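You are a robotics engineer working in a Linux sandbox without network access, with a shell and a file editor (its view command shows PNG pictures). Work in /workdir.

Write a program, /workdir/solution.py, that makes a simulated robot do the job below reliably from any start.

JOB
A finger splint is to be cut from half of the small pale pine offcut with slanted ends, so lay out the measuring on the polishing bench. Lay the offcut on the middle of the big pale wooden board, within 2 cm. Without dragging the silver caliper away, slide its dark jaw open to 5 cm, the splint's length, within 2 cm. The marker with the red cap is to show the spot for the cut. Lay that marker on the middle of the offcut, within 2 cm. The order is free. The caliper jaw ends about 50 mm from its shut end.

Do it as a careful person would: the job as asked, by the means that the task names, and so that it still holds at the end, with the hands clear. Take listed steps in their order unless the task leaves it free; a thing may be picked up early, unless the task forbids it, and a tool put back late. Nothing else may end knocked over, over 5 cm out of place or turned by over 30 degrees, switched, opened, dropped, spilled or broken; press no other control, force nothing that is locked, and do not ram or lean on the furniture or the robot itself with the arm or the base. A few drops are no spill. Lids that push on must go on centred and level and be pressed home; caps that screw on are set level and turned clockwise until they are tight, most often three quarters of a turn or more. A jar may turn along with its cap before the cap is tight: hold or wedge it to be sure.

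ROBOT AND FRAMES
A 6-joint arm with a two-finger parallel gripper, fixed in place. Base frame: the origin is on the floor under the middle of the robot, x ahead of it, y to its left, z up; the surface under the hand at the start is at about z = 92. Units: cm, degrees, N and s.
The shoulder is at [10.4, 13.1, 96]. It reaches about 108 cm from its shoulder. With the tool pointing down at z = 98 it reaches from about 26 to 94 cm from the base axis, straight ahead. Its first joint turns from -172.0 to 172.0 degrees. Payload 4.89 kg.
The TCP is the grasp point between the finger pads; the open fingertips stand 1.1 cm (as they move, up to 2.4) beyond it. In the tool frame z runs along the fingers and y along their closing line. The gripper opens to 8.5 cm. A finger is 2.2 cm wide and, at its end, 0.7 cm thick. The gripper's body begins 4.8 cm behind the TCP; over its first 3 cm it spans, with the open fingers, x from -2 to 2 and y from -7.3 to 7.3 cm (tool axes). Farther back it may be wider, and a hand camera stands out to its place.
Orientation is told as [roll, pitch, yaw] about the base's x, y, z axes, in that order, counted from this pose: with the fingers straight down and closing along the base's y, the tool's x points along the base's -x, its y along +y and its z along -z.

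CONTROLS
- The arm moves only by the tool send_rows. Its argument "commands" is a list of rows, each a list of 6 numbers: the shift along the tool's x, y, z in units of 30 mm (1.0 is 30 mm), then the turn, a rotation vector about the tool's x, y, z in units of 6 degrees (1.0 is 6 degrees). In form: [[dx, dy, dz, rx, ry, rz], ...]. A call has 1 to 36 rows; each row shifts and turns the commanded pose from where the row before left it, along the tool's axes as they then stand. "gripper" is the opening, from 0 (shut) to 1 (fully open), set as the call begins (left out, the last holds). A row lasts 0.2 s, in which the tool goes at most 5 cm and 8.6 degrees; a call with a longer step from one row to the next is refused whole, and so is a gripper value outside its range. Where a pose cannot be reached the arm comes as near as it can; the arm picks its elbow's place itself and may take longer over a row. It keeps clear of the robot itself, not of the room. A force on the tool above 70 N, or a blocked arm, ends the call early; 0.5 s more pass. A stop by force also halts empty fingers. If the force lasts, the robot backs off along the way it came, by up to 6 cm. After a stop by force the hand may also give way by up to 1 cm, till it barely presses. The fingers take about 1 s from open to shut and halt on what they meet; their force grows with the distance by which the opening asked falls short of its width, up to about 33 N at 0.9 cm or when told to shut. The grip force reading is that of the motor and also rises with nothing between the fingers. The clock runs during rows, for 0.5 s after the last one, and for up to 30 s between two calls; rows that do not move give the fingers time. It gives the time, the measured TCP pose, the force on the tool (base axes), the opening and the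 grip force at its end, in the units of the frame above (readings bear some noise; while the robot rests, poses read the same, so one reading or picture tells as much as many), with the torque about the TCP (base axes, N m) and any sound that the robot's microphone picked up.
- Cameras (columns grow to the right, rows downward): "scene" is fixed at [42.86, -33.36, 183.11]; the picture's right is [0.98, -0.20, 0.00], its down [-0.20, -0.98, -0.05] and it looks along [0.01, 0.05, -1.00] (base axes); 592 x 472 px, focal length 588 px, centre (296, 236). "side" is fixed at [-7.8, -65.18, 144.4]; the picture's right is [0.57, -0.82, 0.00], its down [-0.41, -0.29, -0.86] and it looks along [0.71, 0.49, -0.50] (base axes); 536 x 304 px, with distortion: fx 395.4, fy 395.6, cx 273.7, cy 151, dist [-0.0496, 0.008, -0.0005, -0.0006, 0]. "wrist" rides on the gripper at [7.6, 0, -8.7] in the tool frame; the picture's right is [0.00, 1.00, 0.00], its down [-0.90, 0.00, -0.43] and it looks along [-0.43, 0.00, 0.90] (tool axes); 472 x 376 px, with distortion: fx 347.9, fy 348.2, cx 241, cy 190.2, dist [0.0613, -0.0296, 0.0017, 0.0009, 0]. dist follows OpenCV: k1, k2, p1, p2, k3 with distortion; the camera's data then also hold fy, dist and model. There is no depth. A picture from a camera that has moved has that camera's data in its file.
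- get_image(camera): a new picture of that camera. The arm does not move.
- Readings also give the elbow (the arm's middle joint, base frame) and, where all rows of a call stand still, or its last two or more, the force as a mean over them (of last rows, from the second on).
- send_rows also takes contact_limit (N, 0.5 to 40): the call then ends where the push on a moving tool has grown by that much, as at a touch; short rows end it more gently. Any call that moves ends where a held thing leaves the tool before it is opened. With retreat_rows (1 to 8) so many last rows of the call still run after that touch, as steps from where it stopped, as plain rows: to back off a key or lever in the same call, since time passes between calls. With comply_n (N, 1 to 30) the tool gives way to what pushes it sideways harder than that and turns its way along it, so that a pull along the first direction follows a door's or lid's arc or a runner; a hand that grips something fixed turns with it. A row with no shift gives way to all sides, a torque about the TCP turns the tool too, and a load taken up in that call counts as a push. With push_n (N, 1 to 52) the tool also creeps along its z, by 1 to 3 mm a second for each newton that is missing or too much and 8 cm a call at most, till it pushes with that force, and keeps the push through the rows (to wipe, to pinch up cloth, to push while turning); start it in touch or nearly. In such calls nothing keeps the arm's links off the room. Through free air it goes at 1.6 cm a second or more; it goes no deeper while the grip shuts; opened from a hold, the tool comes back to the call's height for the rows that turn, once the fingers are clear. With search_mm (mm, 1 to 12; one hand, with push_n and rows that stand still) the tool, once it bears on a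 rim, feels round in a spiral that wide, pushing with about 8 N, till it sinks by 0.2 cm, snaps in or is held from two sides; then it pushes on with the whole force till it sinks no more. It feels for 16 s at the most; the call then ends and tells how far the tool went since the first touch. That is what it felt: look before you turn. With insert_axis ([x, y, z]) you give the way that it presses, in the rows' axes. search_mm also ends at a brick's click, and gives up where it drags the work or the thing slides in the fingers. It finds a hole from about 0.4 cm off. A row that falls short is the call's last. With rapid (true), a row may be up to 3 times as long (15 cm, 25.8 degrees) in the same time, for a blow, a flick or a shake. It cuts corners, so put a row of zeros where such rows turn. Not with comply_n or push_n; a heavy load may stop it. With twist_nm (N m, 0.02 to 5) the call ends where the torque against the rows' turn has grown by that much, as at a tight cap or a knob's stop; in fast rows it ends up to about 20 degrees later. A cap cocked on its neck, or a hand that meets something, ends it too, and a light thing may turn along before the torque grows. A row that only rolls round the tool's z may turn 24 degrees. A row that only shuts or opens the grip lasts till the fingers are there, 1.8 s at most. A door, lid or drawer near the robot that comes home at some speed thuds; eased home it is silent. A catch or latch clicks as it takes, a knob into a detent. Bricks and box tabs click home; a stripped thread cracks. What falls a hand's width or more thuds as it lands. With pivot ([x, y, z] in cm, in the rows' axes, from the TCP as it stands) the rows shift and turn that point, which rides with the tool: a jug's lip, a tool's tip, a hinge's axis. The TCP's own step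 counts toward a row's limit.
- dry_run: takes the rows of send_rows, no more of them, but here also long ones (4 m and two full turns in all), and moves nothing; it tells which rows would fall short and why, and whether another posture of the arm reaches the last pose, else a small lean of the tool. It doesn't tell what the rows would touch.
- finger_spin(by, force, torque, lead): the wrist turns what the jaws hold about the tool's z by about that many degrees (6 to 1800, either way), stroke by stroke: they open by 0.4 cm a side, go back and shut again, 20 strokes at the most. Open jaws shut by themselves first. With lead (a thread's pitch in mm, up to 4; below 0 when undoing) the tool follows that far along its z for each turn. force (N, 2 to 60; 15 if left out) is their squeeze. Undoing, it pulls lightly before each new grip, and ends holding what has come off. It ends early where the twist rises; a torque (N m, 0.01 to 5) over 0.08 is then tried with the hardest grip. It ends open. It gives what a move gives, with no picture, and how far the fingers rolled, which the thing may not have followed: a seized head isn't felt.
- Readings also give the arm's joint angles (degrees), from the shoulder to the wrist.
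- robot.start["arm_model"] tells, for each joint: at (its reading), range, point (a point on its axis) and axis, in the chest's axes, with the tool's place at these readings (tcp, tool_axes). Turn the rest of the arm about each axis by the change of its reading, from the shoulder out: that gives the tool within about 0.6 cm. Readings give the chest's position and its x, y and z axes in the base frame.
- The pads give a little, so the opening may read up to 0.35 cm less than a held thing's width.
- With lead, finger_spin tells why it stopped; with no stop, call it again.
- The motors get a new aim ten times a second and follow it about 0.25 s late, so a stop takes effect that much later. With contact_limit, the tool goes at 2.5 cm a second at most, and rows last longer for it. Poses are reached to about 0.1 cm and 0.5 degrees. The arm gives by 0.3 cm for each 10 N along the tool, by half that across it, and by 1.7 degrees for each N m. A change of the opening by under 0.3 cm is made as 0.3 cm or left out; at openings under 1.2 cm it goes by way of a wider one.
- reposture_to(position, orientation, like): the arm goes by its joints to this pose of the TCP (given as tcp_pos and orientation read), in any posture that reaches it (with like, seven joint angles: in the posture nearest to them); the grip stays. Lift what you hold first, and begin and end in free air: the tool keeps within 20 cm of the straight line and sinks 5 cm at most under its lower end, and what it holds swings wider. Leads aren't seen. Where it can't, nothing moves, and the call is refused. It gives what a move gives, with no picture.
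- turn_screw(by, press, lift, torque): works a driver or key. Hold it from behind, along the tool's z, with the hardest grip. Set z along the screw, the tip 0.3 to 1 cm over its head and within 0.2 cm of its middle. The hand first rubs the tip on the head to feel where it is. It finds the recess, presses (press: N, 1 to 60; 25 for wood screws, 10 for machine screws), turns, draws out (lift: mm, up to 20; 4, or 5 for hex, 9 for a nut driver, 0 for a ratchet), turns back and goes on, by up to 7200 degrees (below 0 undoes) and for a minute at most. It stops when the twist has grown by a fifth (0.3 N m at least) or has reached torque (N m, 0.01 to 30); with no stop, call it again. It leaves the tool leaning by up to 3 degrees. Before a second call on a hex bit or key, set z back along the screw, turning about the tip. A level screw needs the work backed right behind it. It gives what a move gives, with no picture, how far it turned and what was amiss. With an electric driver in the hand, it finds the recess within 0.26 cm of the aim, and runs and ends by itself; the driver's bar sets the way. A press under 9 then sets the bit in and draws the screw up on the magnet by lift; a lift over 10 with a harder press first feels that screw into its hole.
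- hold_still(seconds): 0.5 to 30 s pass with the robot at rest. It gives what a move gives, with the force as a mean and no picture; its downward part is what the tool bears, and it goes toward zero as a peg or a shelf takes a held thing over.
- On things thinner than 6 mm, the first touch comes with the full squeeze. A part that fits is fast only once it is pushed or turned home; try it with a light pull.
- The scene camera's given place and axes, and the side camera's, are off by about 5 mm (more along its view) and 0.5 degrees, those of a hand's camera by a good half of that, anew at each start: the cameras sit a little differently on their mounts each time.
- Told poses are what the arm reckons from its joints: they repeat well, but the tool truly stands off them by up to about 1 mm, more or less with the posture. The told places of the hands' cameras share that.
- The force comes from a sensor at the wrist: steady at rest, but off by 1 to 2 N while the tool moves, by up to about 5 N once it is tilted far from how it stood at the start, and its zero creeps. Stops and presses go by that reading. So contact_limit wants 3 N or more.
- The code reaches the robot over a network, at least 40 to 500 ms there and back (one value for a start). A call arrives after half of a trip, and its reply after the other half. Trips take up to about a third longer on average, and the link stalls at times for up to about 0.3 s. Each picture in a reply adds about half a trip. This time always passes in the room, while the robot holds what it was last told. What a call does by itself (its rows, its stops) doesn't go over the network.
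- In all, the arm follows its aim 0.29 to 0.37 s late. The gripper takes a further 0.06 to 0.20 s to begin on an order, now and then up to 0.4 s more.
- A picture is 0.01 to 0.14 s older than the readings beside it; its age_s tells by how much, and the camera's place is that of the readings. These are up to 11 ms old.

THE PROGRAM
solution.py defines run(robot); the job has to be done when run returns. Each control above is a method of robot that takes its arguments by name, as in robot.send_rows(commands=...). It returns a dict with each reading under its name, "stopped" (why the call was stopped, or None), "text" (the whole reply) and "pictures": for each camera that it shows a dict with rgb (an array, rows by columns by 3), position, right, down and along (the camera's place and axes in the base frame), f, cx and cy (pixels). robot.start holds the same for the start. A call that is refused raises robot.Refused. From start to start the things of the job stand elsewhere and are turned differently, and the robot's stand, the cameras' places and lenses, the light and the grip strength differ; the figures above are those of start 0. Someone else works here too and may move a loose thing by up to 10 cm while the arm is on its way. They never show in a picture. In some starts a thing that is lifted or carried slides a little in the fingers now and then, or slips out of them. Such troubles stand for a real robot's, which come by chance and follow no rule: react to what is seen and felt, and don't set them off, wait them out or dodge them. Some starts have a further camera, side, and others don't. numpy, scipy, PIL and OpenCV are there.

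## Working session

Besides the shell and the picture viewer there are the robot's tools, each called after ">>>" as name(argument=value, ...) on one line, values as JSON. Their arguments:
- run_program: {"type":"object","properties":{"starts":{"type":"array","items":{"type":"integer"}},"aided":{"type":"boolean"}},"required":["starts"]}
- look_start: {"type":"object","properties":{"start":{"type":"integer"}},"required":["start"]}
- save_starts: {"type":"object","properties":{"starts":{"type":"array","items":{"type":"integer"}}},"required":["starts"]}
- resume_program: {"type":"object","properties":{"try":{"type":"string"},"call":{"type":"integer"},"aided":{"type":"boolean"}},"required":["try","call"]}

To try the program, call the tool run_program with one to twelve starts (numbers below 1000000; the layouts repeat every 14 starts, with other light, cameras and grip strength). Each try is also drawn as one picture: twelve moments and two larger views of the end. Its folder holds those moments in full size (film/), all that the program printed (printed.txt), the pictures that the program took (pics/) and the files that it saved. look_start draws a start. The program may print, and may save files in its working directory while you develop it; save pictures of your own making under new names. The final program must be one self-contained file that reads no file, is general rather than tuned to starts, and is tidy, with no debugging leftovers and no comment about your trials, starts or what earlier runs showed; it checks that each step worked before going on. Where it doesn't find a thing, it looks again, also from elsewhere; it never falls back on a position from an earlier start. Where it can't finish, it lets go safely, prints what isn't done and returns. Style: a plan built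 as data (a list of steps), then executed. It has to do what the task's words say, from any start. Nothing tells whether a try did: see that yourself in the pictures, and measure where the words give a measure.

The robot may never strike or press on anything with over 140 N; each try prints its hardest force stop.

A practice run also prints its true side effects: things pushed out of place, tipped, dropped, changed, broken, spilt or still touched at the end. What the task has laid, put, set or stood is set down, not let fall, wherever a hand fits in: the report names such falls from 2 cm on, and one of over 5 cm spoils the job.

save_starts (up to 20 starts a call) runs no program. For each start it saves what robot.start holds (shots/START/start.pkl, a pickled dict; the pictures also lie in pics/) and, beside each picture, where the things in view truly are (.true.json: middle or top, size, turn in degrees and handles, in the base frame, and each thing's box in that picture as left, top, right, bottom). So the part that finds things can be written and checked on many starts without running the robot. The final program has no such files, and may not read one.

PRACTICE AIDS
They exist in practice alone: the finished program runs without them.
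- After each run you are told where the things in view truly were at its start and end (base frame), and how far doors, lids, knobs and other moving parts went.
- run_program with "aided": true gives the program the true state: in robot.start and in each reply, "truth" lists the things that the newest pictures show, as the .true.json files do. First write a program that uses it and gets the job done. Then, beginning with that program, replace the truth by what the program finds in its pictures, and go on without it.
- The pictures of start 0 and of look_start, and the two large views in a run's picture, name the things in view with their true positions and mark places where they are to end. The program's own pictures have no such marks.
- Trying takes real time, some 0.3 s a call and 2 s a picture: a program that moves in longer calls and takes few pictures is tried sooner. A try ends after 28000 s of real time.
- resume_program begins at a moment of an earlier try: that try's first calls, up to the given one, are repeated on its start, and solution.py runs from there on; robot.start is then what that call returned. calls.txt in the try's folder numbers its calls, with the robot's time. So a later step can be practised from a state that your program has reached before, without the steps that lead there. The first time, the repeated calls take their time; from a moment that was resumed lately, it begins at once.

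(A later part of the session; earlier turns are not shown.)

```bash
cd /workdir/dev && cat build.sh && ./build.sh && wc -l ../solution.py && cat p_head.py p_vision.py
```

```text
#!/bin/bash
cd /workdir/dev
cat p_head.py p_vision.py p_motion.py > ../solution.py
[ "$1" = dev ] && cat p_dev.py >> ../solution.py
python3 -c "import ast;ast.parse(open('/workdir/solution.py').read())"; wc -l ../solution.py
880 ../solution.py
880 ../solution.py
"""Lay out the measuring for a finger splint on the polishing bench.

The pine offcut goes on the middle of the board, the red-capped marker across
the middle of the offcut, and the caliper's jaw is slid open to 5 cm.

Things are found by fitting their outlines to the pictures: roughly with the
scene camera, then closely with the wrist camera. Lengths are in cm, angles in
degrees, forces in N; heights are counted from the bench top.
"""
from dataclasses import dataclass, replace
from itertools import product

import cv2
import numpy as np
from scipy.spatial.transform import Rotation

BENCH_Z = 92.0
BASE_AXIS = np.array([6.0, 0.0])
REACH = (28.0, 85.0)
TOOL_DOWN = np.diag([-1.0, 1.0, -1.0])
FULL_OPENING = 8.5

CLEAR_HEIGHT = 13.0
LAST_LOOK_HEIGHT = 7.0
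FINGER_PLAY = 1.4
SURVEY_AZIMUTHS = (-40.0, -15.0, -65.0)
SURVEY_RADIUS = 36.0
SURVEY_HEIGHT = 28.0

SPLINT_LENGTH = 5.0
JAW_TRAVEL = 13.0
JAW_TOLERANCE = 0.6
LAY_TOLERANCE = 1.2
ATTEMPTS = 6
ROUNDS = 3

# What each carried thing may lie on, from the bottom up.
SUPPORTS = {"offcut": ("board",), "marker": ("board", "offcut")}
# ---------------------------------------------------------------- geometry

def heading(yaw):
    return np.array([np.cos(np.radians(yaw)), np.sin(np.radians(yaw))])


def rotation(yaw):
    return np.column_stack([heading(yaw), heading(yaw + 90)])


def wrap(angle, period=360.0):
    return (angle + period / 2) % period - period / 2


def ramp(value, low, high):
    return np.clip((value - low) / (high - low), 0.0, 1.0)


def box(x0, x1, y0, y1):
    return [(x0, y0), (x1, y0), (x1, y1), (x0, y1)]


def fingertip(opening):
    """How far the fingertips stand beyond the TCP at this opening."""
    return np.sqrt(5.715 ** 2 - (opening / 2 - 0.49) ** 2) - 3.25


@dataclass(frozen=True)
class Sighting:
    """Where a thing lies.

    `base` is the height of its underside, `nearer` how much nearer than that
    it seems by its size, and `opening` a caliper's gap.
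    """
    shape: "Shape"
    x: float
    y: float
    yaw: float
    base: float = 0.0
    score: float = 0.0
    in_view: float = 0.0
    nearer: float = 0.0
    opening: float = 0.0

    @property
    def xy(self):
        return np.array([self.x, self.y])

    @property
    def top(self):
        return self.base + self.shape.height

    def to_base(self, points):
        return self.xy + np.asarray(points, float) @ rotation(self.yaw).T

    def lies_like(self, other, distance):
        return (other is not None and np.linalg.norm(self.xy - other.xy) < distance
                and abs(wrap(self.yaw - other.yaw, 180)) < 15)

    def covers(self, x, y, margin=0.0):
        """Whether these places lie within the thing's bounding rectangle."""
        c, s = heading(self.yaw)
        dx, dy = x - self.x, y - self.y
        return ((np.abs(dx * c + dy * s) < self.shape.length / 2 + margin)
                & (np.abs(dy * c - dx * s) < self.shape.width / 2 + margin))


# ------------------------------------------------------------------ shapes

class Shape:
    """A thing's look, as groups of probes in its own frame (x along its length).

    Outline probes ask for a sharp edge of the right direction, or for a warmer
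    colour inside than outside; colour probes ask for a colour. The search
    starts where the colour `seed` shows, which lies `seed_x` from the middle.
    """

    def __init__(self, length, width, height, seed, seed_x=0.0):
        self.length, self.width, self.height = length, width, height
        self.seed, self.seed_x = seed, seed_x
        self.groups = []

    def outline(self, corners, low, top, weight, sides, cue="edge"):
        """Edges of an upright prism; its corners run anticlockwise."""
        corners = np.array(corners, float)
        probes = []
        for side in sides:
            a, b = corners[side], corners[(side + 1) % len(corners)]
            count = max(3, int(np.linalg.norm(b - a) / 0.45))
            normal = np.degrees(np.arctan2(a[0] - b[0], b[1] - a[1]))
            probes += [(*(a + (b - a) * t), top, low, normal)
                       for t in (np.arange(count) + 0.7) / (count + 0.4)]
        self.groups.append((cue, np.array(probes, np.float32), weight))
        return self

    def colour(self, name, xs, ys, z, weight):
        probes = [(x, y, z) for x in xs for y in ys]
        self.groups.append((name, np.array(probes, np.float32), weight))
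        return self


def board_shape():
    shape = Shape(20.0, 10.0, 1.8, "wood")
    for side in range(4):
        shape.outline(box(-10, 10, -5, 5), 0.0, 1.8, 1.0, sides=(side,))
    return (shape
            .colour("wood", np.linspace(-9, 9, 8), (-4, -1.5, 1.5, 4), 1.8, 2.0)
            .colour("bare", np.linspace(-9, 9, 8), (-6.2, 6.2), 0.9, 0.7)
            .colour("bare", (-11.2, 11.2), (-4, -1.5, 1.5, 4), 0.9, 0.7))


def offcut_shape(face):
    """The offcut with one face up (1) or the other (-1); +x is its point."""
    corners = [(-5.0, -1.8), (5.0, -1.8), (2.2, 1.8), (-5.0, 1.2)]
    corners = [(x, y * face) for x, y in corners][::face]
    shape = Shape(10.0, 3.6, 1.9, "wood")
    for side in range(4):
        shape.outline(corners, 0.0, 1.9, 1.0, sides=(side,))
        shape.outline(corners, 0.0, 1.9, 0.7, sides=(side,), cue="warmer")
    return shape.colour("wood", (-4.3, -3, -1.5, 1.5, 2.4), (-0.8, 0, 0.8), 1.9, 1.8)


def marker_shape():
    """The marker; +x is its cap."""
    return (Shape(13.8, 1.3, 1.4, "red", seed_x=4.4)
            .outline(box(2.0, 6.4, -0.65, 0.65), 0.7, 0.7, 1.0, sides=(0, 2))
            .outline(box(2.0, 6.9, -0.4, 0.4), 1.2, 1.2, 0.4, sides=(3,))
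            .outline(box(-6.5, 2.0, -0.58, 0.58), 0.66, 0.66, 0.8, sides=(0,))
            .outline(box(-6.5, 2.0, -0.58, 0.58), 0.66, 0.66, 0.8, sides=(2,))
            .outline(box(-6.9, 6.9, -0.3, 0.3), 0.6, 1.0, 0.5, sides=(1, 3))
            .colour("red", np.linspace(2.4, 6.5, 6), (-0.35, 0.35), 0.9, 2.0)
            .colour("not red", np.linspace(2.4, 6.5, 5), (-1.3, 1.3), 0.7, 1.0)
            .colour("not red", (1.3, 7.6), (-0.3, 0.3), 0.9, 0.6)
            .colour("white", np.linspace(-6.3, 1.5, 9), (0,), 1.0, 1.2))


def slider_shape():
    """The caliper's dark slider with its blade and some beam; it opens to +x."""
    return (Shape(6.0, 3.0, 1.7, "dark", seed_x=2.8)
            .outline(box(-2.8, 2.8, -1.48, 1.48), 0.3, 1.4, 1.4, sides=(0, 2))
            .outline(box(-2.95, 2.95, -0.8, 0.8), 0.4, 1.5, 1.0, sides=(1, 3))
            .outline(box(3.4, 9.5, -0.78, 0.78), 0.3, 0.4, 1.8, sides=(0, 2))
            .outline(box(-3.25, -2.08, 1.9, 4.25), 0.3, 0.4, 1.0, sides=(1, 2, 3))
            .colour("dark", (-2.7, -1, 1, 2.7), (-1.25, 0, 1.25), 1.6, 1.0)
            .colour("grey", (-2, 0, 2, 4.5, 7), (-0.5, 0.5), 1.0, 1.0))


def fixed_jaw_shape():
    """The caliper's fixed jaw, in the frame of the slider when that is shut."""
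    return (Shape(1.2, 5.0, 0.4, "grey")
            .outline(box(-4.47, -3.3, -0.7, 4.2), 0.3, 0.4, 2.0, sides=(3,))
            .outline(box(-4.47, -3.3, -0.78, 4.25), 0.3, 0.4, 0.7, sides=(0, 2))
            .outline(box(-4.47, -3.3, 1.6, 4.2), 0.3, 0.4, 1.0, sides=(1,)))


@dataclass(frozen=True)
class Kind:
    """How a thing is looked at and held."""
    shapes: tuple
    sure_score: float
    hand_turn: float            # the hand's yaw less the thing's
    view_height: float
    grip_width: float = 0.0
    grip_heights: tuple = ()    # best and highest TCP over the thing's underside


KINDS = {
    "board": Kind((board_shape(),), 0.62, 90.0, 16.0),
    "offcut": Kind((offcut_shape(1), offcut_shape(-1)), 0.66, 0.0, 14.0, 3.4, (2.8, 3.5)),
    "marker": Kind((marker_shape(),), 0.66, 180.0, 14.0, 1.25, (2.6, 2.85)),
    "caliper": Kind((slider_shape(),), 0.62, 90.0, 16.0, 6.0, (2.6, 2.9)),
}
FIXED_JAW = fixed_jaw_shape()


# ------------------------------------------------------------------ vision

def project(picture, points):
    """Pixel places of base-frame points, and whether the picture holds them."""
    axes = np.array([picture[key] for key in ("right", "down", "along")])
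    local = (points - np.asarray(picture["position"])) @ axes.T
    depth = np.maximum(local[..., 2], 0.1)
    x, y = local[..., 0] / depth, local[..., 1] / depth
    k1, k2, p1, p2, k3 = picture.get("dist", np.zeros(5))
    r2 = np.minimum(x * x + y * y, 1.5)
    gain = 1 + r2 * (k1 + r2 * (k2 + r2 * k3))
    u = x * gain + 2 * p1 * x * y + p2 * (r2 + 2 * x * x)
    v = y * gain + 2 * p2 * x * y + p1 * (r2 + 2 * y * y)
    u = u * picture["f"] + picture["cx"] - 0.5
    v = v * picture.get("fy", picture["f"]) + picture["cy"] - 0.5
    rows, columns = picture["rgb"].shape[:2]
    inside = (u > 1) & (u < columns - 2) & (v > 1) & (v < rows - 2)
    return u.astype(np.float32), v.astype(np.float32), inside


def hand_mask(picture, tcp, axes, opening):
    """The pixels of a wrist picture that the fingers take up."""
    mask = np.zeros(picture["rgb"].shape[:2], np.uint8)
    tip, half = fingertip(opening), opening / 2
    parts = [((-1.25, 1.25), (half - 0.1, half + 0.9), (tip - 4.2, tip + 0.1)),
             ((-1.1, 1.1), (half, half + 1.5), (tip - 4.2, tip - 1.2)),
             ((-1.5, 1.5), (half + 0.3, half + 4.2), (tip - 7.0, tip - 4.0))]
    for side in (-1, 1):
        for xs, ys, zs in parts:
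            corners = np.array([(x, side * y, z) for x in xs for y in ys for z in zs])
            u, v, _ = project(picture, tcp + corners @ axes.T)
            hull = cv2.convexHull(np.stack([u, v], axis=1).astype(np.int32))
            cv2.fillConvexPoly(mask, hull, 1)
    return mask


class TopView:
    """A picture redrawn as seen from above, with its edge and colour maps."""

    LEVEL = 1.5
    DIRECTIONS = 18
    UNSEEN = 0.4
    FINE_GRIDS = ((0.16, 1.2, 0.5), (0.16, 0.6, 0.4), (0.08, 0.6, 0.3),
                  (0.08, 0.3, 0.2), (0.04, 0.2, 0.1))

    def __init__(self, picture, centre, half, step, hidden=None):
        self.step = step
        self.origin = np.asarray(centre, float) - half
        self.eye = np.asarray(picture["position"]) - [0, 0, BENCH_Z]
        ticks = np.arange(int(2 * half / step)) * step
        self.x, self.y = np.meshgrid(self.origin[0] + ticks, self.origin[1] + ticks)
        grid = np.dstack([self.x, self.y, np.full_like(self.x, BENCH_Z + self.LEVEL)])
        u, v, seen = project(picture, grid)
        if hidden is not None:
            seen &= cv2.remap(hidden, u, v, cv2.INTER_NEAREST) == 0
        seen[[0, -1], :] = seen[:, [0, -1]] = False
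        self.seen = cv2.erode(seen.astype(np.uint8), np.ones((3, 3))) > 0
        rgb = cv2.GaussianBlur(picture["rgb"].astype(np.float32), (0, 0), 0.6)
        self.rgb = cv2.remap(rgb, u, v, cv2.INTER_LINEAR, borderMode=cv2.BORDER_REPLICATE)
        self.maps = self._colour_maps()
        self.sharp, self.wide = self._edge_maps()

    def _square(self, size):
        side = 2 * int(round(size / self.step / 2)) + 1
        return np.ones((side, side), np.uint8)

    def _colour_maps(self):
        red, green, blue = np.moveaxis(np.log(self.rgb + 8), 2, 0)
        redness, yellowness = red - green, green - blue
        plain = (self.seen & (np.hypot(redness, yellowness) < 0.16)
                 & (green > np.log(50)) & (green < np.log(215)))
        if plain.sum() > 500:
            redness = redness - np.median(redness[plain])
            yellowness = yellowness - np.median(yellowness[plain])
        burnt = ramp(self.rgb[..., :2].min(axis=2), 225, 240) * ramp(yellowness, -0.06, -0.02)
        wood = ramp(yellowness, 0.05, 0.11) * ramp(redness - yellowness, 0.14, 0.04)
        wood = np.maximum(wood * ramp(redness, -0.16, -0.08), burnt)
        red_cap = ramp(redness - np.abs(yellowness), 0.15, 0.4)
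        white = cv2.morphologyEx(blue, cv2.MORPH_TOPHAT, self._square(2.2))
        dark = cv2.morphologyEx(green, cv2.MORPH_BLACKHAT, self._square(4.6))
        grey = ramp(np.maximum(redness, yellowness), 0.12, 0.04)
        return {"wood": wood, "bare": 1 - wood, "red": red_cap, "not red": 1 - red_cap,
                "white": ramp(white, 0.04, 0.2) * grey, "grey": grey,
                "dark": ramp(dark, 0.05, 0.35) * grey,
                "warmth": cv2.GaussianBlur(red - blue, (0, 0), 0.12 / self.step)}

    def _edge_maps(self):
        """Edge strength by direction; soft shadow borders do not count."""
        logs = np.log(self.rgb + 20)
        channels = np.dstack([logs.mean(axis=2), logs[..., 0] - logs[..., 1],
                              logs[..., 1] - logs[..., 2]])
        tensors = []
        for blur in (0.8, 3.0):
            smooth = cv2.GaussianBlur(channels, (0, 0), blur)
            gx = cv2.Sobel(smooth, cv2.CV_32F, 1, 0, scale=0.4)
            gy = cv2.Sobel(smooth, cv2.CV_32F, 0, 1, scale=0.4)
            tensors.append([(a * b).sum(axis=2) for a, b in ((gx, gx), (gx, gy), (gy, gy))])

        def slope(tensor, angle):
            c, s = heading(angle).astype(np.float32)
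            xx, xy, yy = tensor
            return np.sqrt(np.maximum(c * c * xx + 2 * c * s * xy + s * s * yy, 0))

        sharp, wide = [], []
        for angle in np.arange(self.DIRECTIONS) * 180 / self.DIRECTIONS:
            rise = (slope(tensors[0], angle) - slope(tensors[1], angle)
                    - slope(tensors[0], angle + 90))
            rise = np.maximum(rise, 0) * self.seen
            peak = cv2.dilate(rise, np.ones((3, 3), np.uint8))
            sharp.append(rise / (peak + 0.035))
            wide.append(cv2.dilate(sharp[-1], self._square(0.55)))
        return np.array(sharp), np.array(wide)

    def _cells(self, x, y, z):
        """Flat indices of the cells in which these points show."""
        scale = (self.eye[2] - self.LEVEL) / (self.eye[2] - z)
        size = len(self.seen)
        column = (self.eye[0] + (x - self.eye[0]) * scale - self.origin[0]) / self.step
        row = (self.eye[1] + (y - self.eye[1]) * scale - self.origin[1]) / self.step
        return (np.clip(row + 0.5, 0, size - 1).astype(np.int32) * size
                + np.clip(column + 0.5, 0, size - 1).astype(np.int32))

    def _probe_outline(self, cue, x, y, normal, heights, rough):
        """What shows along an outline: its foot where it faces the camera, else its top."""
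        nx, ny = np.cos(normal), np.sin(normal)
        z = np.where((self.eye[0] - x) * nx + (self.eye[1] - y) * ny > 0, *heights)
        cells = self._cells(x, y, z)
        if cue == "edge":
            layer = np.rint(normal / np.pi * self.DIRECTIONS).astype(int) % self.DIRECTIONS
            return cells, (self.wide if rough else self.sharp).ravel()[layer * self.seen.size + cells]
        inside, outside = (self.maps["warmth"].ravel()[self._cells(x + nx * away, y + ny * away, z)]
                           for away in (-0.55, 0.55))
        return cells, ramp(inside - outside, 0.02, 0.09)

    def rate(self, shape, poses, rough=False):
        """Score (0 to 1) and share in view of poses given as x, y, yaw, zoom, base.

        The score is a geometric mean, so every group of probes has to be met.
        """
        x, y, yaw, zoom, base = (poses[:, [i]].astype(np.float32) for i in range(5))
        c, s = zoom * np.cos(np.radians(yaw)), zoom * np.sin(np.radians(yaw))
        log_score = in_view = total = 0.0
        for name, probes, weight in shape.groups:
            probes = probes[1::3] if rough and len(probes) > 8 else probes
            px, py, pz = probes.T[:3]
            px, py = x + c * px - s * py, y + s * px + c * py
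            if name in self.maps:
                cells = self._cells(px, py, base + pz)
                values = self.maps[name].ravel()[cells]
            else:
                cells, values = self._probe_outline(name, px, py, np.radians(probes[:, 4] + yaw),
                                                    (base + probes[:, 3], base + pz), rough)
            seen = self.seen.ravel()[cells]
            met = np.where(seen, values, self.UNSEEN).mean(axis=1)
            log_score = log_score + weight * np.log(0.05 + 0.95 * met)
            in_view = in_view + weight * seen.mean(axis=1)
            total += weight
        return np.exp(log_score / total), in_view / total

    def _climb(self, shape, pose, base_at, shift, turn, nearer=0.0, rough=False):
        """The best pose on a small grid; the zoom takes up the camera's error in range."""
        ticks = np.arange(-2, 3)
        offsets = np.array(list(product(ticks, ticks, ticks, (-1, 0, 1) if nearer else (0,))))
        poses = pose[:4] + offsets * [shift, shift, turn, nearer / self.eye[2]]
        poses = np.column_stack([poses, base_at(poses)])
        score, in_view = self.rate(shape, poses, rough)
        best = np.argmax(score - 1e-5 * np.abs(offsets).sum(axis=1))
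        return score[best], in_view[best], poses[best]

    def refine(self, shape, pose, base_at):
        for shift in (0.3, 0.17):
            pose = self._climb(shape, pose, base_at, shift, 1.2, 0.9, rough=True)[2]
        for grid in self.FINE_GRIDS:
            score, in_view, pose = self._climb(shape, pose, base_at, *grid)
        x, y, yaw, zoom, base = pose
        nearer = (self.eye[2] - base - shape.height) * (1 - 1 / zoom)
        return Sighting(shape, x, y, wrap(yaw), base, score, in_view, nearer)

    def _rough_fits(self, shape, base_at, allowed, yaws):
        """Up to 30 promising poses that differ from one another."""
        stride = max(1, int(round(0.42 / self.step)))
        seeds = cv2.dilate(self.maps[shape.seed].astype(np.float32), self._square(0.8))
        seeds = ((seeds > 0.5) & self.seen)[::stride, ::stride]
        seed_x, seed_y = self.x[::stride, ::stride][seeds], self.y[::stride, ::stride][seeds]
        ranked = []
        for yaw in yaws:
            dx, dy = heading(yaw) * shape.seed_x
            poses = np.column_stack(np.broadcast_arrays(seed_x - dx, seed_y - dy, yaw, 1.0))
            poses = poses[allowed(poses[:, 0], poses[:, 1])]
            if len(poses):
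                score = self.rate(shape, np.column_stack([poses, base_at(poses)]), rough=True)[0]
                ranked += [(score[i], *poses[i]) for i in np.argsort(-score)[:30]]
        ranked = np.array(sorted(ranked, reverse=True)).reshape(-1, 5)[:, 1:]
        fits = []
        while len(ranked) and len(fits) < 30:
            fits.append(ranked[0])
            apart = np.abs(ranked - ranked[0])
            ranked = ranked[(apart[:, :2].max(axis=1) > 0.6) | (np.abs(wrap(apart[:, 2])) > 7)]
        return fits

    def find(self, shapes, base_at, allowed, yaws=np.arange(0, 360, 5.0)):
        """The best fit of any of the shapes with its middle where allowed."""
        fits = [(self._climb(shape, pose, base_at, 0.2, 2.0), shape) for shape in shapes
                for pose in self._rough_fits(shape, base_at, allowed, yaws)]
        fits.sort(key=lambda fit: -fit[0][0])
        fits = [self.refine(shape, climbed[2], base_at) for climbed, shape in fits[:6]]
        return max(fits, key=lambda fit: fit.score, default=None)

    def jaw_opening(self, slider):
        """How far the slider stands from the caliper's fixed jaw; None if that does not show."""
        openings = np.arange(-0.3, JAW_TRAVEL + 0.3, 0.04)
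        poses = np.array([(*slider.to_base((-gap, 0)), slider.yaw, 1.0, slider.base)
                          for gap in openings])
        score, in_view = self.rate(FIXED_JAW, poses)
        best = np.argmax(score * (in_view > 0.8))
        return openings[best] if in_view[best] > 0.8 and score[best] > 0.35 else None
```

```bash
cd /workdir/dev && cat p_motion.py
```

```text
# --------------------------------------------------------------------- arm

class Trouble(Exception):
    """Something did not go as meant; the step may be tried again."""


class DeadEnd(Trouble):
    """A trouble that another try would not mend."""


def tool_axes(orientation):
    return Rotation.from_euler("xyz", orientation, degrees=True).as_matrix() @ TOOL_DOWN


def within_reach(x, y):
    radius = np.hypot(x - BASE_AXIS[0], y - BASE_AXIS[1])
    return (radius > REACH[0]) & (radius < REACH[1]) & (x > REACH[0])


class Arm:
    """Straight moves of the hand, with the fingers pointing down."""

    def __init__(self, robot):
        self.robot, self.state = robot, robot.start

    @property
    def xy(self):
        return np.array(self.state["tcp_pos"][:2])

    @property
    def height(self):
        return self.state["tcp_pos"][2] - BENCH_Z

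    @property
    def opening(self):
        return self.state["width"]

    @property
    def yaw(self):
        """The hand's yaw, counted on past half a turn as far as the wrist is wound."""
        joints = self.state["joint angles"]
        wound = joints[0] - joints[-1]
        return wound + wrap(self.state["orientation"][2] - wound)

    @staticmethod
    def easy_yaw(xy, yaw, most=140.0):
        """This yaw, or the opposite one where it would wind the wrist by over `most`."""
        dx, dy = xy - BASE_AXIS
        neutral = np.degrees(np.arctan2(dy, dx)) - 15
        turn = wrap(yaw - neutral)
        return neutral + (turn if abs(turn) < most else wrap(turn, 180))

    def move(self, xy=None, height=None, yaw=None, opening=None, step=3.5, **limits):
        """Go there in rows of `step` cm; tells whether the move was stopped early."""
        start = np.array([*self.state["tcp_pos"], *self.state["orientation"][:2], self.yaw])
        goal = np.array([*(self.xy if xy is None else xy),
                         BENCH_Z + (self.height if height is None else height),
                         0.0, 0.0, self.yaw if yaw is None else yaw])
        count = max(np.linalg.norm((goal - start)[:3]) / step, np.abs(goal - start)[3:].max() / 8)
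        poses = np.linspace(start, goal, min(int(count) + 1, 35) + 1)
        rows = []
        for here, there in zip(poses, [*poses[1:], goal]):
            axes = tool_axes(here[3:])
            turn = Rotation.from_matrix(axes.T @ tool_axes(there[3:])).as_rotvec(degrees=True)
            rows.append(np.concatenate([axes.T @ (there - here)[:3] / 3, turn / 6]).tolist())
        if opening is not None:
            limits["gripper"] = min(opening / FULL_OPENING, 1.0)
        self.state = self.robot.send_rows(commands=rows, **limits)
        return bool(self.state["stopped"])

    def set_opening(self, opening):
        self.state = self.robot.send_rows(commands=[[0.0] * 6],
                                          gripper=min(opening / FULL_OPENING, 1.0))

    def travel(self, xy, height, yaw):
        """Bring the empty hand there over everything on the bench, and open it."""
        if self.height < CLEAR_HEIGHT - 0.5:
            self.move(height=CLEAR_HEIGHT)
        stopped = self.move(xy, height, yaw, opening=FULL_OPENING)
        if stopped or np.linalg.norm(self.xy - xy) > 1.0:
            raise Trouble("the hand did not get to where it was sent")

    def elbow_is_up(self):
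        return self.state["elbow"][2] > self.state["chest position"][2] + 15

    def unfold(self):
        """Take up the elbow-up posture, from which the bench can be reached."""
        if not self.elbow_is_up():
            self.state = self.robot.reposture_to(
                position=list(self.state["tcp_pos"]), orientation=[0.0, 0.0, 0.0],
                like=[-45.0, 5.0, 0.0, 90.0, 90.0, 90.0, -45.0])


# ----------------------------------------------------------------- looking

class Eyes:
    """Finds the things and keeps the latest sighting of each."""

    def __init__(self, robot, arm):
        self.robot, self.arm = robot, arm
        self.known, self.first_seen = {}, {}
        self.seen_closely = {}              # the arm's readings at each thing's last close look
        self.camera_error = np.zeros(3)     # along and across the hand's heading, and up
        self.calibrated = False
        view = self.scene_view(robot.start["pictures"]["scene"])
        for name in KINDS:
            thing = self.sight(view, name, within_reach)
            if thing and thing.score >= KINDS[name].sure_score:
                self.known[name] = thing

    def scene_view(self, picture=None):
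        picture = picture or self.robot.get_image(camera="scene")["pictures"]["scene"]
        eye, along = np.asarray(picture["position"]), np.asarray(picture["along"])
        return TopView(picture, (eye + along * (BENCH_Z - eye[2]) / along[2])[:2], 48, 0.16)

    def wrist_view(self, half=21.0, step=0.08, ahead=0.0):
        picture = self.robot.get_image(camera="wrist")["pictures"]["wrist"]
        state = self.arm.state
        error = np.append(rotation(self.arm.yaw) @ self.camera_error[:2], self.camera_error[2])
        picture = {**picture, "position": picture["position"] - error}
        hidden = hand_mask(picture, np.array(state["tcp_pos"]),
                           tool_axes(state["orientation"]), state["width"])
        return TopView(picture, self.arm.xy + heading(self.arm.yaw) * ahead, half, step, hidden)

    def level_under(self, name, x, y):
        """The height of what a thing with its middle here would lie on."""
        level = np.zeros(np.shape(x))
        for support in SUPPORTS.get(name, ()):
            if support in self.known:
                under = self.known[support]
                level = np.where(under.covers(x, y), under.top, level)
        return level

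    def sight(self, view, name, allowed):
        return view.find(KINDS[name].shapes,
                         lambda poses: self.level_under(name, poses[:, 0], poses[:, 1]), allowed)

    def glance(self, name, radius):
        """The thing near the hand in a new wrist picture; None if it is not there.

        A weaker fit will do for a thing that is partly hidden, or that lies
        just where an earlier close look showed it.
        """
        view = self.wrist_view()
        x0, y0 = self.arm.xy
        thing = self.sight(view, name, lambda x, y: np.hypot(x - x0, y - y0) < radius)
        if thing is None:
            return None
        needed = KINDS[name].sure_score - 0.3 * (1 - thing.in_view)
        if name in self.seen_closely and thing.lies_like(self.known.get(name), 0.8):
            needed -= 0.07
        if thing.score < needed:
            return None
        return replace(thing, opening=view.jaw_opening(thing)) if name == "caliper" else thing

    def hand_yaw(self, name, thing):
        """Things seen along their length have a better end; across, either way will do."""
        turn = KINDS[name].hand_turn
        return self.arm.easy_yaw(thing.xy, thing.yaw + turn, 90.0 if turn == 90.0 else 140.0)

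    def look_closely(self, name, guess, extra_height):
        """Hover over a guess and follow the thing till it lies under the hand."""
        for _ in range(4):
            self.arm.travel(guess.xy, guess.base + KINDS[name].view_height + extra_height,
                            self.hand_yaw(name, guess))
            thing = self.glance(name, 13.0)
            if thing is None or not within_reach(thing.x, thing.y):
                return None
            if thing.lies_like(guess, 2.0) and thing.in_view > 0.85 and thing.opening is not None:
                return thing
            guess = thing
        return None

    def guesses(self, name):
        """Where the thing may be: as last seen, then as seen from other places."""
        if name in self.known:
            yield self.known[name]
        for azimuth in SURVEY_AZIMUTHS:
            self.arm.travel(BASE_AXIS + heading(azimuth) * SURVEY_RADIUS, SURVEY_HEIGHT, azimuth)
            views = self.scene_view(), self.wrist_view(36.0, 0.12, ahead=16.0)
            fits = filter(None, (self.sight(view, name, within_reach) for view in views))
            for fit in sorted(fits, key=lambda fit: -fit.score):
                if fit.score >= KINDS[name].sure_score:
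                    yield fit

    def locate(self, name):
        """Find the thing afresh; the hand ends hovering over it."""
        if self.seen_closely.get(name) is self.arm.state:
            return self.known[name]
        for guess in self.guesses(name):
            for extra_height in (0.0, 7.0):
                thing = self.look_closely(name, guess, extra_height)
                if thing:
                    self.known[name], self.seen_closely[name] = thing, self.arm.state
                    self.first_seen.setdefault(name, thing)
                    return thing
        self.known.pop(name, None)
        raise DeadEnd(f"the {name} is not to be seen")

    def calibrate(self, large, small):
        """Measure how far the wrist camera sits off its told place.

        The size at which a large thing shows tells the height; two views of a
        small one, a quarter turn apart, tell the rest.
        """
        arm = self.arm
        self.camera_error[2] += self.locate(large).nearer
        first, first_yaw = self.locate(small), arm.yaw
        arm.travel(arm.xy, arm.height, arm.easy_yaw(arm.xy, first_yaw + 90, most=90.0))
        second = self.glance(small, 3.0)
        if not first.lies_like(second, 2.0):
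            raise Trouble(f"two views of the {small} do not agree")
        self.camera_error[:2] = np.linalg.solve(rotation(first_yaw) - rotation(arm.yaw),
                                                first.xy - second.xy)
        self.calibrated = True

    def in_hand(self, expected):
        """Where the held thing is, which may have slid; as expected if it does not show."""
        def between_fingers(x, y):
            dx, dy = heading(expected.yaw)
            return expected.covers(x, y, 1.0) & (np.abs((y - expected.y) * dx - (x - expected.x) * dy) < 1.2)

        held = self.wrist_view().find([expected.shape], lambda poses: np.full(len(poses), expected.base),
                                      between_fingers, expected.yaw + np.arange(-15, 16, 5.0))
        return held if held and held.score > 0.66 and held.in_view > 0.6 else expected


# ---------------------------------------------------------------- handling

class Worker:
    """Takes hold of things, carries them and sets them down."""

    def __init__(self, robot):
        self.arm = Arm(robot)
        self.eyes = Eyes(robot, self.arm)
        self.holding = None

    def take_hold(self, name):
        """Grip the thing that was just located by its middle."""
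        arm, kind, thing = self.arm, KINDS[name], self.eyes.known[name]
        yaw, opening = self.eyes.hand_yaw(name, thing), kind.grip_width + FINGER_PLAY
        arm.move(thing.xy, thing.base + LAST_LOOK_HEIGHT, yaw, opening)
        arm.set_opening(opening)
        if not thing.lies_like(self.eyes.glance(name, 6.0), 0.7):
            raise Trouble(f"the {name} is no longer where it was")
        best, highest = thing.base + np.array(kind.grip_heights)
        touched = arm.move(thing.xy, best, yaw, step=0.4, contact_limit=4.0)
        if arm.height > highest:
            arm.move(height=thing.base + LAST_LOOK_HEIGHT)
            if name in SUPPORTS and thing.lies_like(self.eyes.glance(name, 6.0), 0.7):
                self.make_room(name)
            raise Trouble(f"a finger met something beside the {name}")
        if touched:
            arm.move(height=arm.height + 0.15)
        self.holding = name
        arm.set_opening(0.0)
        self.check_grip()

    def roomier_side(self, name):
        """The way across a thing that leads off a known neighbour, else back to its first place."""
        thing = self.eyes.known[name]
        across = heading(thing.yaw + 90)
        beside = np.array(list(product((-1.2, 1.2), thing.shape.width / 2 + np.arange(0.7, 2.5, 0.8))))
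        for other, side in product(self.eyes.known.values(), (1, -1)):
            if (other is not thing and other.top > thing.base + 0.5
                    and other.covers(*thing.to_base(beside * side).T).any()):
                return -side * across
        return np.copysign(1.0, across @ (self.eyes.first_seen[name].xy - thing.xy)) * across

    def make_room(self, name):
        """Draw a hemmed-in thing a little sideways under the shut fingertips."""
        arm, thing, away = self.arm, self.eyes.known[name], self.roomier_side(name)
        arm.travel(thing.xy + 0.5 * away, CLEAR_HEIGHT, arm.easy_yaw(thing.xy, thing.yaw + 90, most=90.0))
        arm.set_opening(0.0)
        arm.move(height=thing.base + LAST_LOOK_HEIGHT)
        if arm.move(height=thing.top + fingertip(0.0) - 0.6, step=0.4, contact_limit=3.0):
            arm.move(arm.xy + 2.0 * away, step=0.2, push_n=3.0)

    def check_grip(self):
        name = self.holding
        if abs(self.arm.opening - KINDS[name].grip_width) > 0.45:
            raise Trouble(f"the {name} is not between the fingers")

    def shift(self, *goal, **options):
        """Move with the held thing, and make sure that it came along."""
        stopped = self.arm.move(*goal, **options)
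        if stopped:
            self.arm.set_opening(0.0)
        self.check_grip()
        return stopped

    def carry(self, name, xy, yaw, level):
        """Lay the thing that was just located with its middle at xy, on that level."""
        arm, known = self.arm, self.eyes.known
        thing = known[name]
        self.take_hold(name)
        hang, facing = arm.height - thing.base, thing.yaw - arm.yaw
        over = max(level, thing.base, *(known[n].top for n in SUPPORTS[name] if n in known)) + 0.8
        hand_yaw = arm.easy_yaw(xy, arm.yaw + wrap(yaw - thing.yaw, 180))

        def under_hand(base):
            return replace(thing, x=arm.xy[0], y=arm.xy[1], yaw=arm.yaw + facing, base=base)

        try:
            self.shift(height=over + hang, step=1.0)
            if np.linalg.norm(self.eyes.in_hand(under_hand(over)).xy - arm.xy) > 2.0:
                raise Trouble(f"the {name} hangs off its middle")
            if self.shift(xy, over + hang, hand_yaw, step=1.5):
                raise Trouble(f"the {name} was stopped on its way")
            miss = xy - self.eyes.in_hand(under_hand(over)).xy
            if np.linalg.norm(miss) > 1.0:
                self.shift(arm.xy + miss, over + hang, hand_yaw, step=1.0)
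            if not self.shift(height=level + hang - 0.5, step=0.15, contact_limit=3.0):
                raise Trouble(f"nothing was felt under the {name}")
            self.release()
        finally:
            known[name] = under_hand(float(self.eyes.level_under(name, *arm.xy)))

    def release(self):
        self.arm.set_opening(self.arm.opening + FINGER_PLAY)
        self.holding = None
        self.arm.move(height=CLEAR_HEIGHT + 2.0)

    def let_go(self):
        """Put down whatever the hand still holds and get clear of the bench."""
        if self.holding and self.arm.opening > 0.5:
            if self.holding in SUPPORTS:
                self.arm.move(height=fingertip(0.0), step=0.2, contact_limit=3.0)
            self.release()
        self.holding = None
        if self.arm.height < CLEAR_HEIGHT - 0.5:
            self.arm.move(height=CLEAR_HEIGHT)


# -------------------------------------------------------------------- plan

@dataclass(frozen=True)
class Calibrate:
    """Find the wrist camera's mounting error by looking at two of the things."""
    large: str
    small: str

    def __str__(self):
        return "check the wrist camera's mounting"

    def is_done(self, worker):
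        return worker.eyes.calibrated

    def attempt(self, worker):
        worker.eyes.calibrate(self.large, self.small)


@dataclass(frozen=True)
class Lay:
    """Lay a thing on the middle of another, turned as it lies or across that one."""
    thing: str
    on: str
    across: bool = False

    def __str__(self):
        return f"lay the {self.thing} on the middle of the {self.on}"

    def is_done(self, worker):
        target = worker.eyes.locate(self.on)
        thing = worker.eyes.locate(self.thing)
        return np.linalg.norm(thing.xy - target.xy) < LAY_TOLERANCE

    def attempt(self, worker):
        known = worker.eyes.known
        target, thing = known[self.on], known[self.thing]
        for other, home in worker.eyes.first_seen.items():
            if self.thing in SUPPORTS.get(other, ()) and known.get(other, home).base > 0:
                worker.eyes.locate(other)
                worker.carry(other, home.xy, home.yaw, home.base)
                return
        worker.carry(self.thing, target.xy, target.yaw + 90 if self.across else thing.yaw, target.top)


@dataclass(frozen=True)
class SlideJaw:
    """Slide the caliper's jaw to an opening, pressing its frame onto the bench meanwhile."""
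    opening: float

    def __str__(self):
        return f"slide the caliper's jaw open to {self.opening:g} cm"

    def is_done(self, worker):
        return abs(worker.eyes.locate("caliper").opening - self.opening) < JAW_TOLERANCE

    def attempt(self, worker):
        before = worker.eyes.known["caliper"]
        worker.take_hold("caliper")
        stroke = heading(before.yaw) * (self.opening - before.opening)
        worker.shift(worker.arm.xy + stroke, step=0.6, push_n=5.0)
        worker.release()
        worker.eyes.known["caliper"] = replace(before, x=before.x + stroke[0], y=before.y + stroke[1])
        after = worker.eyes.locate("caliper")
        drag = after.to_base((-after.opening, 0.0)) - before.to_base((-before.opening, 0.0))
        if np.linalg.norm(drag) > 2.5:
            raise DeadEnd("the whole caliper has moved")


PLAN = [
    Calibrate(large="board", small="offcut"),
    Lay("offcut", on="board"),
    Lay("marker", on="offcut", across=True),
    SlideJaw(SPLINT_LENGTH),
]


def carry_out(step, worker):
    """Work at a step till a look shows it done. Returns the tries it took; None if it failed."""
    for tries in range(ATTEMPTS + 1):
        try:
            if step.is_done(worker):
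                return tries
            if tries < ATTEMPTS:
                step.attempt(worker)
        except Trouble as trouble:
            print(f"To {step}: {trouble}.")
            worker.let_go()
            if isinstance(trouble, DeadEnd):
                break
    return None


def run(robot):
    """Go through the plan, and again till a whole round finds nothing left to do."""
    worker = Worker(robot)
    tries = {}
    try:
        worker.arm.unfold()
        for _ in range(ROUNDS):
            for step in PLAN:
                if tries.get(step, 0) is not None:
                    tries[step] = carry_out(step, worker)
            if not any(tries.values()):
                break
    except robot.Refused as refusal:
        print(f"The robot refused a move: {refusal}")
    finally:
        worker.let_go()
    undone = [step for step in PLAN if tries.get(step) is None]
    for step in undone:
        print(f"Not done: {step}.")
    if not undone:
        print("The measuring is laid out.")
```

```bash
cd /workdir && cat runs/022_start29/log.txt | cut -c1-220 | head -150
```

```text
  v000 sight board (54.77,-37.21) yaw -179.9 b0.0 s0.92 v1.00 n-1.50 err -0.23 -0.21
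  v000 sight offcut (48.79,-25.92) yaw -89.3 b0.0 s0.73 v1.00 n-0.69 err -0.21 -0.12
  v000 sight marker (52.04,-51.34) yaw 177.6 b0.0 s0.89 v1.00 n0.59 err -0.36 -0.24
  v000 sight caliper (57.28,-57.12) yaw -179.2 b0.0 s0.82 v1.00 n-1.19 err -0.42 -0.02
   t6.6 send 13 {'gripper': 1.0} [54.78, -37.2, 107.95] -89.7 F [0.1, -0.2, 0.9] w 8.51 
  v001 sight board (54.81,-37.07) yaw -180.0 b0.0 s0.82 v1.00 n0.09 err -0.19 -0.07
   t9.7 send 5 {'gripper': 1.0} [48.81, -25.93, 105.92] -89.6 F [0.5, -0.5, 0.2] w 8.51 
  v002 sight offcut (48.77,-25.92) yaw -90.0 b0.0 s0.86 v1.00 n-0.37 err -0.23 -0.12
   t14.6 send 13 {'gripper': 1.0} [48.82, -25.93, 105.92] 0.3 F [0.1, -1.0, 0.4] w 8.51 
  v003 sight offcut (48.99,-26.02) yaw -90.0 b0.0 s0.85 v1.00 n-0.18 err -0.01 -0.22
  CAL [ 0.06 -0.16  0.09]
   t19.2 send 13 {'gripper': 1.0} [54.79, -37.01, 108.0] -89.5 F [-0.5, -0.8, 0.2] w 8.51 
  v004 sight board (54.94,-37.14) yaw -180.0 b0.0 s0.87 v1.00 n-0.09 err -0.06 -0.14
   t22.3 send 5 {'gripper': 1.0} [48.83, -25.95, 105.94] -90.3 F [0.4, -0.7, 0.2] w 8.51 
  v005 sight offcut (48.93,-25.87) yaw -90.0 b0.0 s0.88 v1.00 n-0.28 err -0.07 -0.07
   t25.9 send 3 {'gripper': 0.56} [48.94, -25.81, 99.0] -89.9 F [0.1, -0.1, 1.1] w 4.83 
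   t27.2 send 1 {'gripper': 0.56} [48.94, -25.81, 98.99] -89.9 F [0.4, -0.4, 1.0] w 4.83 
  v006 sight offcut (48.97,-25.90) yaw -90.3 b0.0 s0.83 v1.00 n-0.18 err -0.03 -0.10
   t31.8 send 12 {'contact_limit': 4.0} [48.92, -25.91, 94.82] -89.9 F [-0.2, -0.6, 1.1] w 4.83 
   t33.4 send 1 {'gripper': 0.0} [48.92, -25.91, 94.83] -89.9 F [-0.2, -0.5, 1.9] w 3.53 
   t35.2 send 4 {} [48.95, -25.92, 97.41] -89.9 F [0.6, -0.4, -0.4] w 3.53 
      TRUE offcut [49.0, -25.8, 92.9] -> [49.0, -25.8, 95.5] -90.0 0 None
  v007 in_hand offcut (48.95,-25.82) yaw -90.1 b2.6 s0.74 v0.78 n0.07 err -0.05 -0.02
   t39.1 send 10 {} [54.82, -37.16, 97.59] -90.4 F [-0.7, 1.0, 3.6] w 3.57 
      TRUE offcut [49.0, -25.8, 95.5] -> [54.9, -36.5, 94.7] -92.0 0 None
  v008 in_hand offcut (54.92,-35.93) yaw -90.9 b2.6 s0.76 v0.85 n-0.81 err 0.02 0.57
   t41.7 send 3 {} [54.9, -38.42, 97.58] -89.9 F [0.2, 1.5, 6.0] w 3.57 
   t43.1 send 11 {'contact_limit': 3.0} [54.9, -38.46, 97.59] -89.8 F [0.6, -0.8, 1.7] w 3.57 stopped in row 3: the force on the tool changed by as much as was asked; the commanded pose now lies on the row's line, as far
   t44.3 send 1 {'gripper': 0.0} [54.9, -38.44, 97.59] -89.8 F [0.3, -0.7, 1.0] w 3.57 
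   t45.8 send 1 {'gripper': 0.58} [54.9, -38.44, 97.59] -89.8 F [0.3, -0.4, 0.6] w 4.98 
   t47.6 send 4 {} [54.87, -38.33, 106.98] -89.8 F [1.0, -1.1, 0.1] w 4.98 
   t49.0 send 2 {'gripper': 1.0} [54.96, -37.15, 108.03] -89.9 F [-0.1, -0.2, 0.6] w 8.51 
      TRUE offcut [54.9, -36.5, 94.7] -> [54.9, -37.8, 94.7] -91.0 0 None
  v009 sight board (54.97,-37.18) yaw 0.0 b0.0 s0.84 v1.00 n-0.09 err -0.03 -0.08
   t51.6 send 2 {'gripper': 1.0} [54.88, -38.35, 107.75] -89.8 F [0.0, 0.2, 1.1] w 8.51 
  v010 sight offcut (54.95,-37.78) yaw -90.6 b1.8 s0.77 v1.00 n-0.52 err 0.05 0.02
   t56.5 send 12 {'gripper': 1.0} [52.02, -51.31, 106.02] -2.2 F [0.7, -0.8, 0.0] w 8.51 
  v011 sight marker (52.23,-51.22) yaw 177.4 b0.0 s0.88 v1.00 n0.00 err -0.17 -0.12
   t59.2 send 4 {'gripper': 0.31} [52.29, -51.23, 99.05] -2.8 F [0.5, -1.0, 0.6] w 2.7 
   t60.5 send 1 {'gripper': 0.31} [52.28, -51.23, 99.05] -2.8 F [0.5, -1.0, 0.4] w 2.7 
  v012 sight marker (52.32,-51.20) yaw 177.3 b0.0 s0.88 v1.00 n0.27 err -0.08 -0.10
   t64.9 send 13 {'contact_limit': 4.0} [52.28, -51.26, 94.65] -2.5 F [0.4, -0.8, 0.7] w 2.7 
   t66.7 send 1 {'gripper': 0.0} [52.27, -51.25, 94.65] -2.5 F [0.6, -0.9, 0.7] w 1.22 
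   t69.1 send 6 {} [52.23, -51.23, 99.15] -2.5 F [0.5, -0.8, -0.3] w 1.22 
      TRUE marker [52.4, -51.1, 92.8] -> [52.4, -51.3, 97.2] 177.0 1 None
  v013 in_hand marker (52.21,-51.37) yaw 178.2 b4.5 s0.78 v0.83 n-0.00 err -0.19 -0.07
   t73.1 send 11 {} [54.96, -37.82, 99.15] -0.6 F [0.0, -0.8, 0.3] w 1.22 
      TRUE marker [52.4, -51.3, 97.2] -> [55.1, -37.8, 97.4] 179.0 1 None
  v014 in_hand marker (55.02,-37.89) yaw 179.8 b4.5 s0.77 v0.81 n0.12 err -0.08 -0.09
   t76.8 send 10 {'contact_limit': 3.0} [54.94, -37.83, 98.14] -0.7 F [-0.5, -0.4, 0.9] w 1.22 stopped in row 10: the force on the tool changed by as much as was asked; the commanded pose now lies on the row's line, as f
   t78.0 send 1 {'gripper': 0.0} [54.94, -37.83, 98.14] -0.7 F [-0.6, -0.4, 0.5] w 1.22 
   t79.5 send 1 {'gripper': 0.31} [54.95, -37.83, 98.15] -0.7 F [-0.6, -0.6, 0.7] w 2.58 
   t81.3 send 4 {} [54.94, -37.82, 106.99] -0.7 F [0.0, -0.2, 0.0] w 2.58 
   t84.9 send 13 {'gripper': 1.0} [54.95, -37.79, 107.83] -90.5 F [-0.1, -0.4, -0.5] w 8.47 
      TRUE marker [55.1, -37.8, 97.4] -> [55.1, -37.8, 96.4] 179.0 0 None
  v015 sight offcut (54.88,-37.43) yaw -89.6 b1.8 s0.60 v1.00 n1.42 err -0.02 0.37
   t90.1 send 13 {'gripper': 1.0} [54.97, -37.8, 109.79] -0.7 F [0.1, -0.7, -0.6] w 8.47 
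  v016 sight marker (54.75,-37.88) yaw 179.6 b3.7 s0.71 v1.00 n-0.84 err -0.35 -0.08
   t94.6 send 13 {'gripper': 1.0} [57.24, -57.17, 108.01] -89.1 F [0.4, -0.9, 0.5] w 8.47 
  v017 sight caliper (57.44,-57.02) yaw -179.8 b0.0 s0.77 v1.00 n-0.19 err -0.26 0.08
  jaw 0.14 -0.0
   t97.5 send 4 {'gripper': 0.87} [57.41, -57.02, 98.99] -89.9 F [0.1, -0.1, 0.5] w 7.41 
   t98.7 send 1 {'gripper': 0.87} [57.41, -57.03, 99.0] -89.9 F [0.1, -0.2, 0.5] w 7.41 
  v018 sight caliper (57.47,-56.97) yaw -179.1 b0.0 s0.76 v1.00 n-0.00 err -0.23 0.13
  jaw 0.06 -0.0
   t103.2 send 13 {'contact_limit': 4.0} [57.39, -57.07, 94.52] -89.9 F [-0.3, 0.0, 0.2] w 7.41 
   t105.6 send 1 {'gripper': 0.0} [57.41, -57.08, 94.82] -90.0 F [-0.3, 0.5, 4.5] w 6.0 
   t108.6 send 10 {'push_n': 5.0} [52.68, -57.07, 94.84] -90.0 F [1.9, -1.1, 4.6] w 6.0 
   t110.7 send 1 {'gripper': 0.87} [52.68, -57.08, 94.81] -90.0 F [0.1, -0.9, 0.8] w 7.45 
   t112.8 send 5 {} [52.53, -57.1, 106.8] -90.0 F [0.3, 0.0, 0.0] w 7.45 
   t114.2 send 2 {'gripper': 1.0} [52.58, -57.01, 108.02] -89.5 F [0.7, -0.5, -0.3] w 8.51 
      TRUE caliper [57.7, -57.1, 93.0] -> [52.8, -57.1, 93.0] None None 4.84
  v019 sight caliper (52.72,-57.05) yaw -179.8 b0.0 s0.78 v1.00 n-0.77 err -0.08 0.05
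  jaw 4.74 4.84
   t117.7 send 7 {'gripper': 1.0} [55.01, -37.17, 108.04] -90.0 F [0.4, -1.2, 0.1] w 8.51 
  v020 sight board (54.93,-37.11) yaw -180.0 b0.0 s0.79 v1.00 n-0.09 err -0.07 -0.01
   t120.3 send 2 {'gripper': 1.0} [54.9, -37.51, 107.75] -90.0 F [0.1, -0.4, 0.2] w 8.51 
  v021 sight offcut (54.91,-37.79) yaw -90.9 b1.8 s0.72 v1.00 n0.08 err 0.01 0.01
   t125.4 send 13 {'gripper': 1.0} [54.76, -37.84, 109.64] 0.2 F [0.3, -0.6, 0.4] w 8.51 
  v022 sight marker (54.89,-37.89) yaw 179.4 b3.7 s0.75 v1.00 n-0.49 err -0.21 -0.09
   t129.9 send 13 {'gripper': 1.0} [52.62, -57.07, 108.09] -90.1 F [0.5, -0.1, 1.1] w 8.51 
  v023 sight caliper (52.64,-57.01) yaw -179.6 b0.0 s0.77 v1.00 n-0.19 err -0.16 0.09
  jaw 4.86 4.84
PRINT The measuring is laid out.
```

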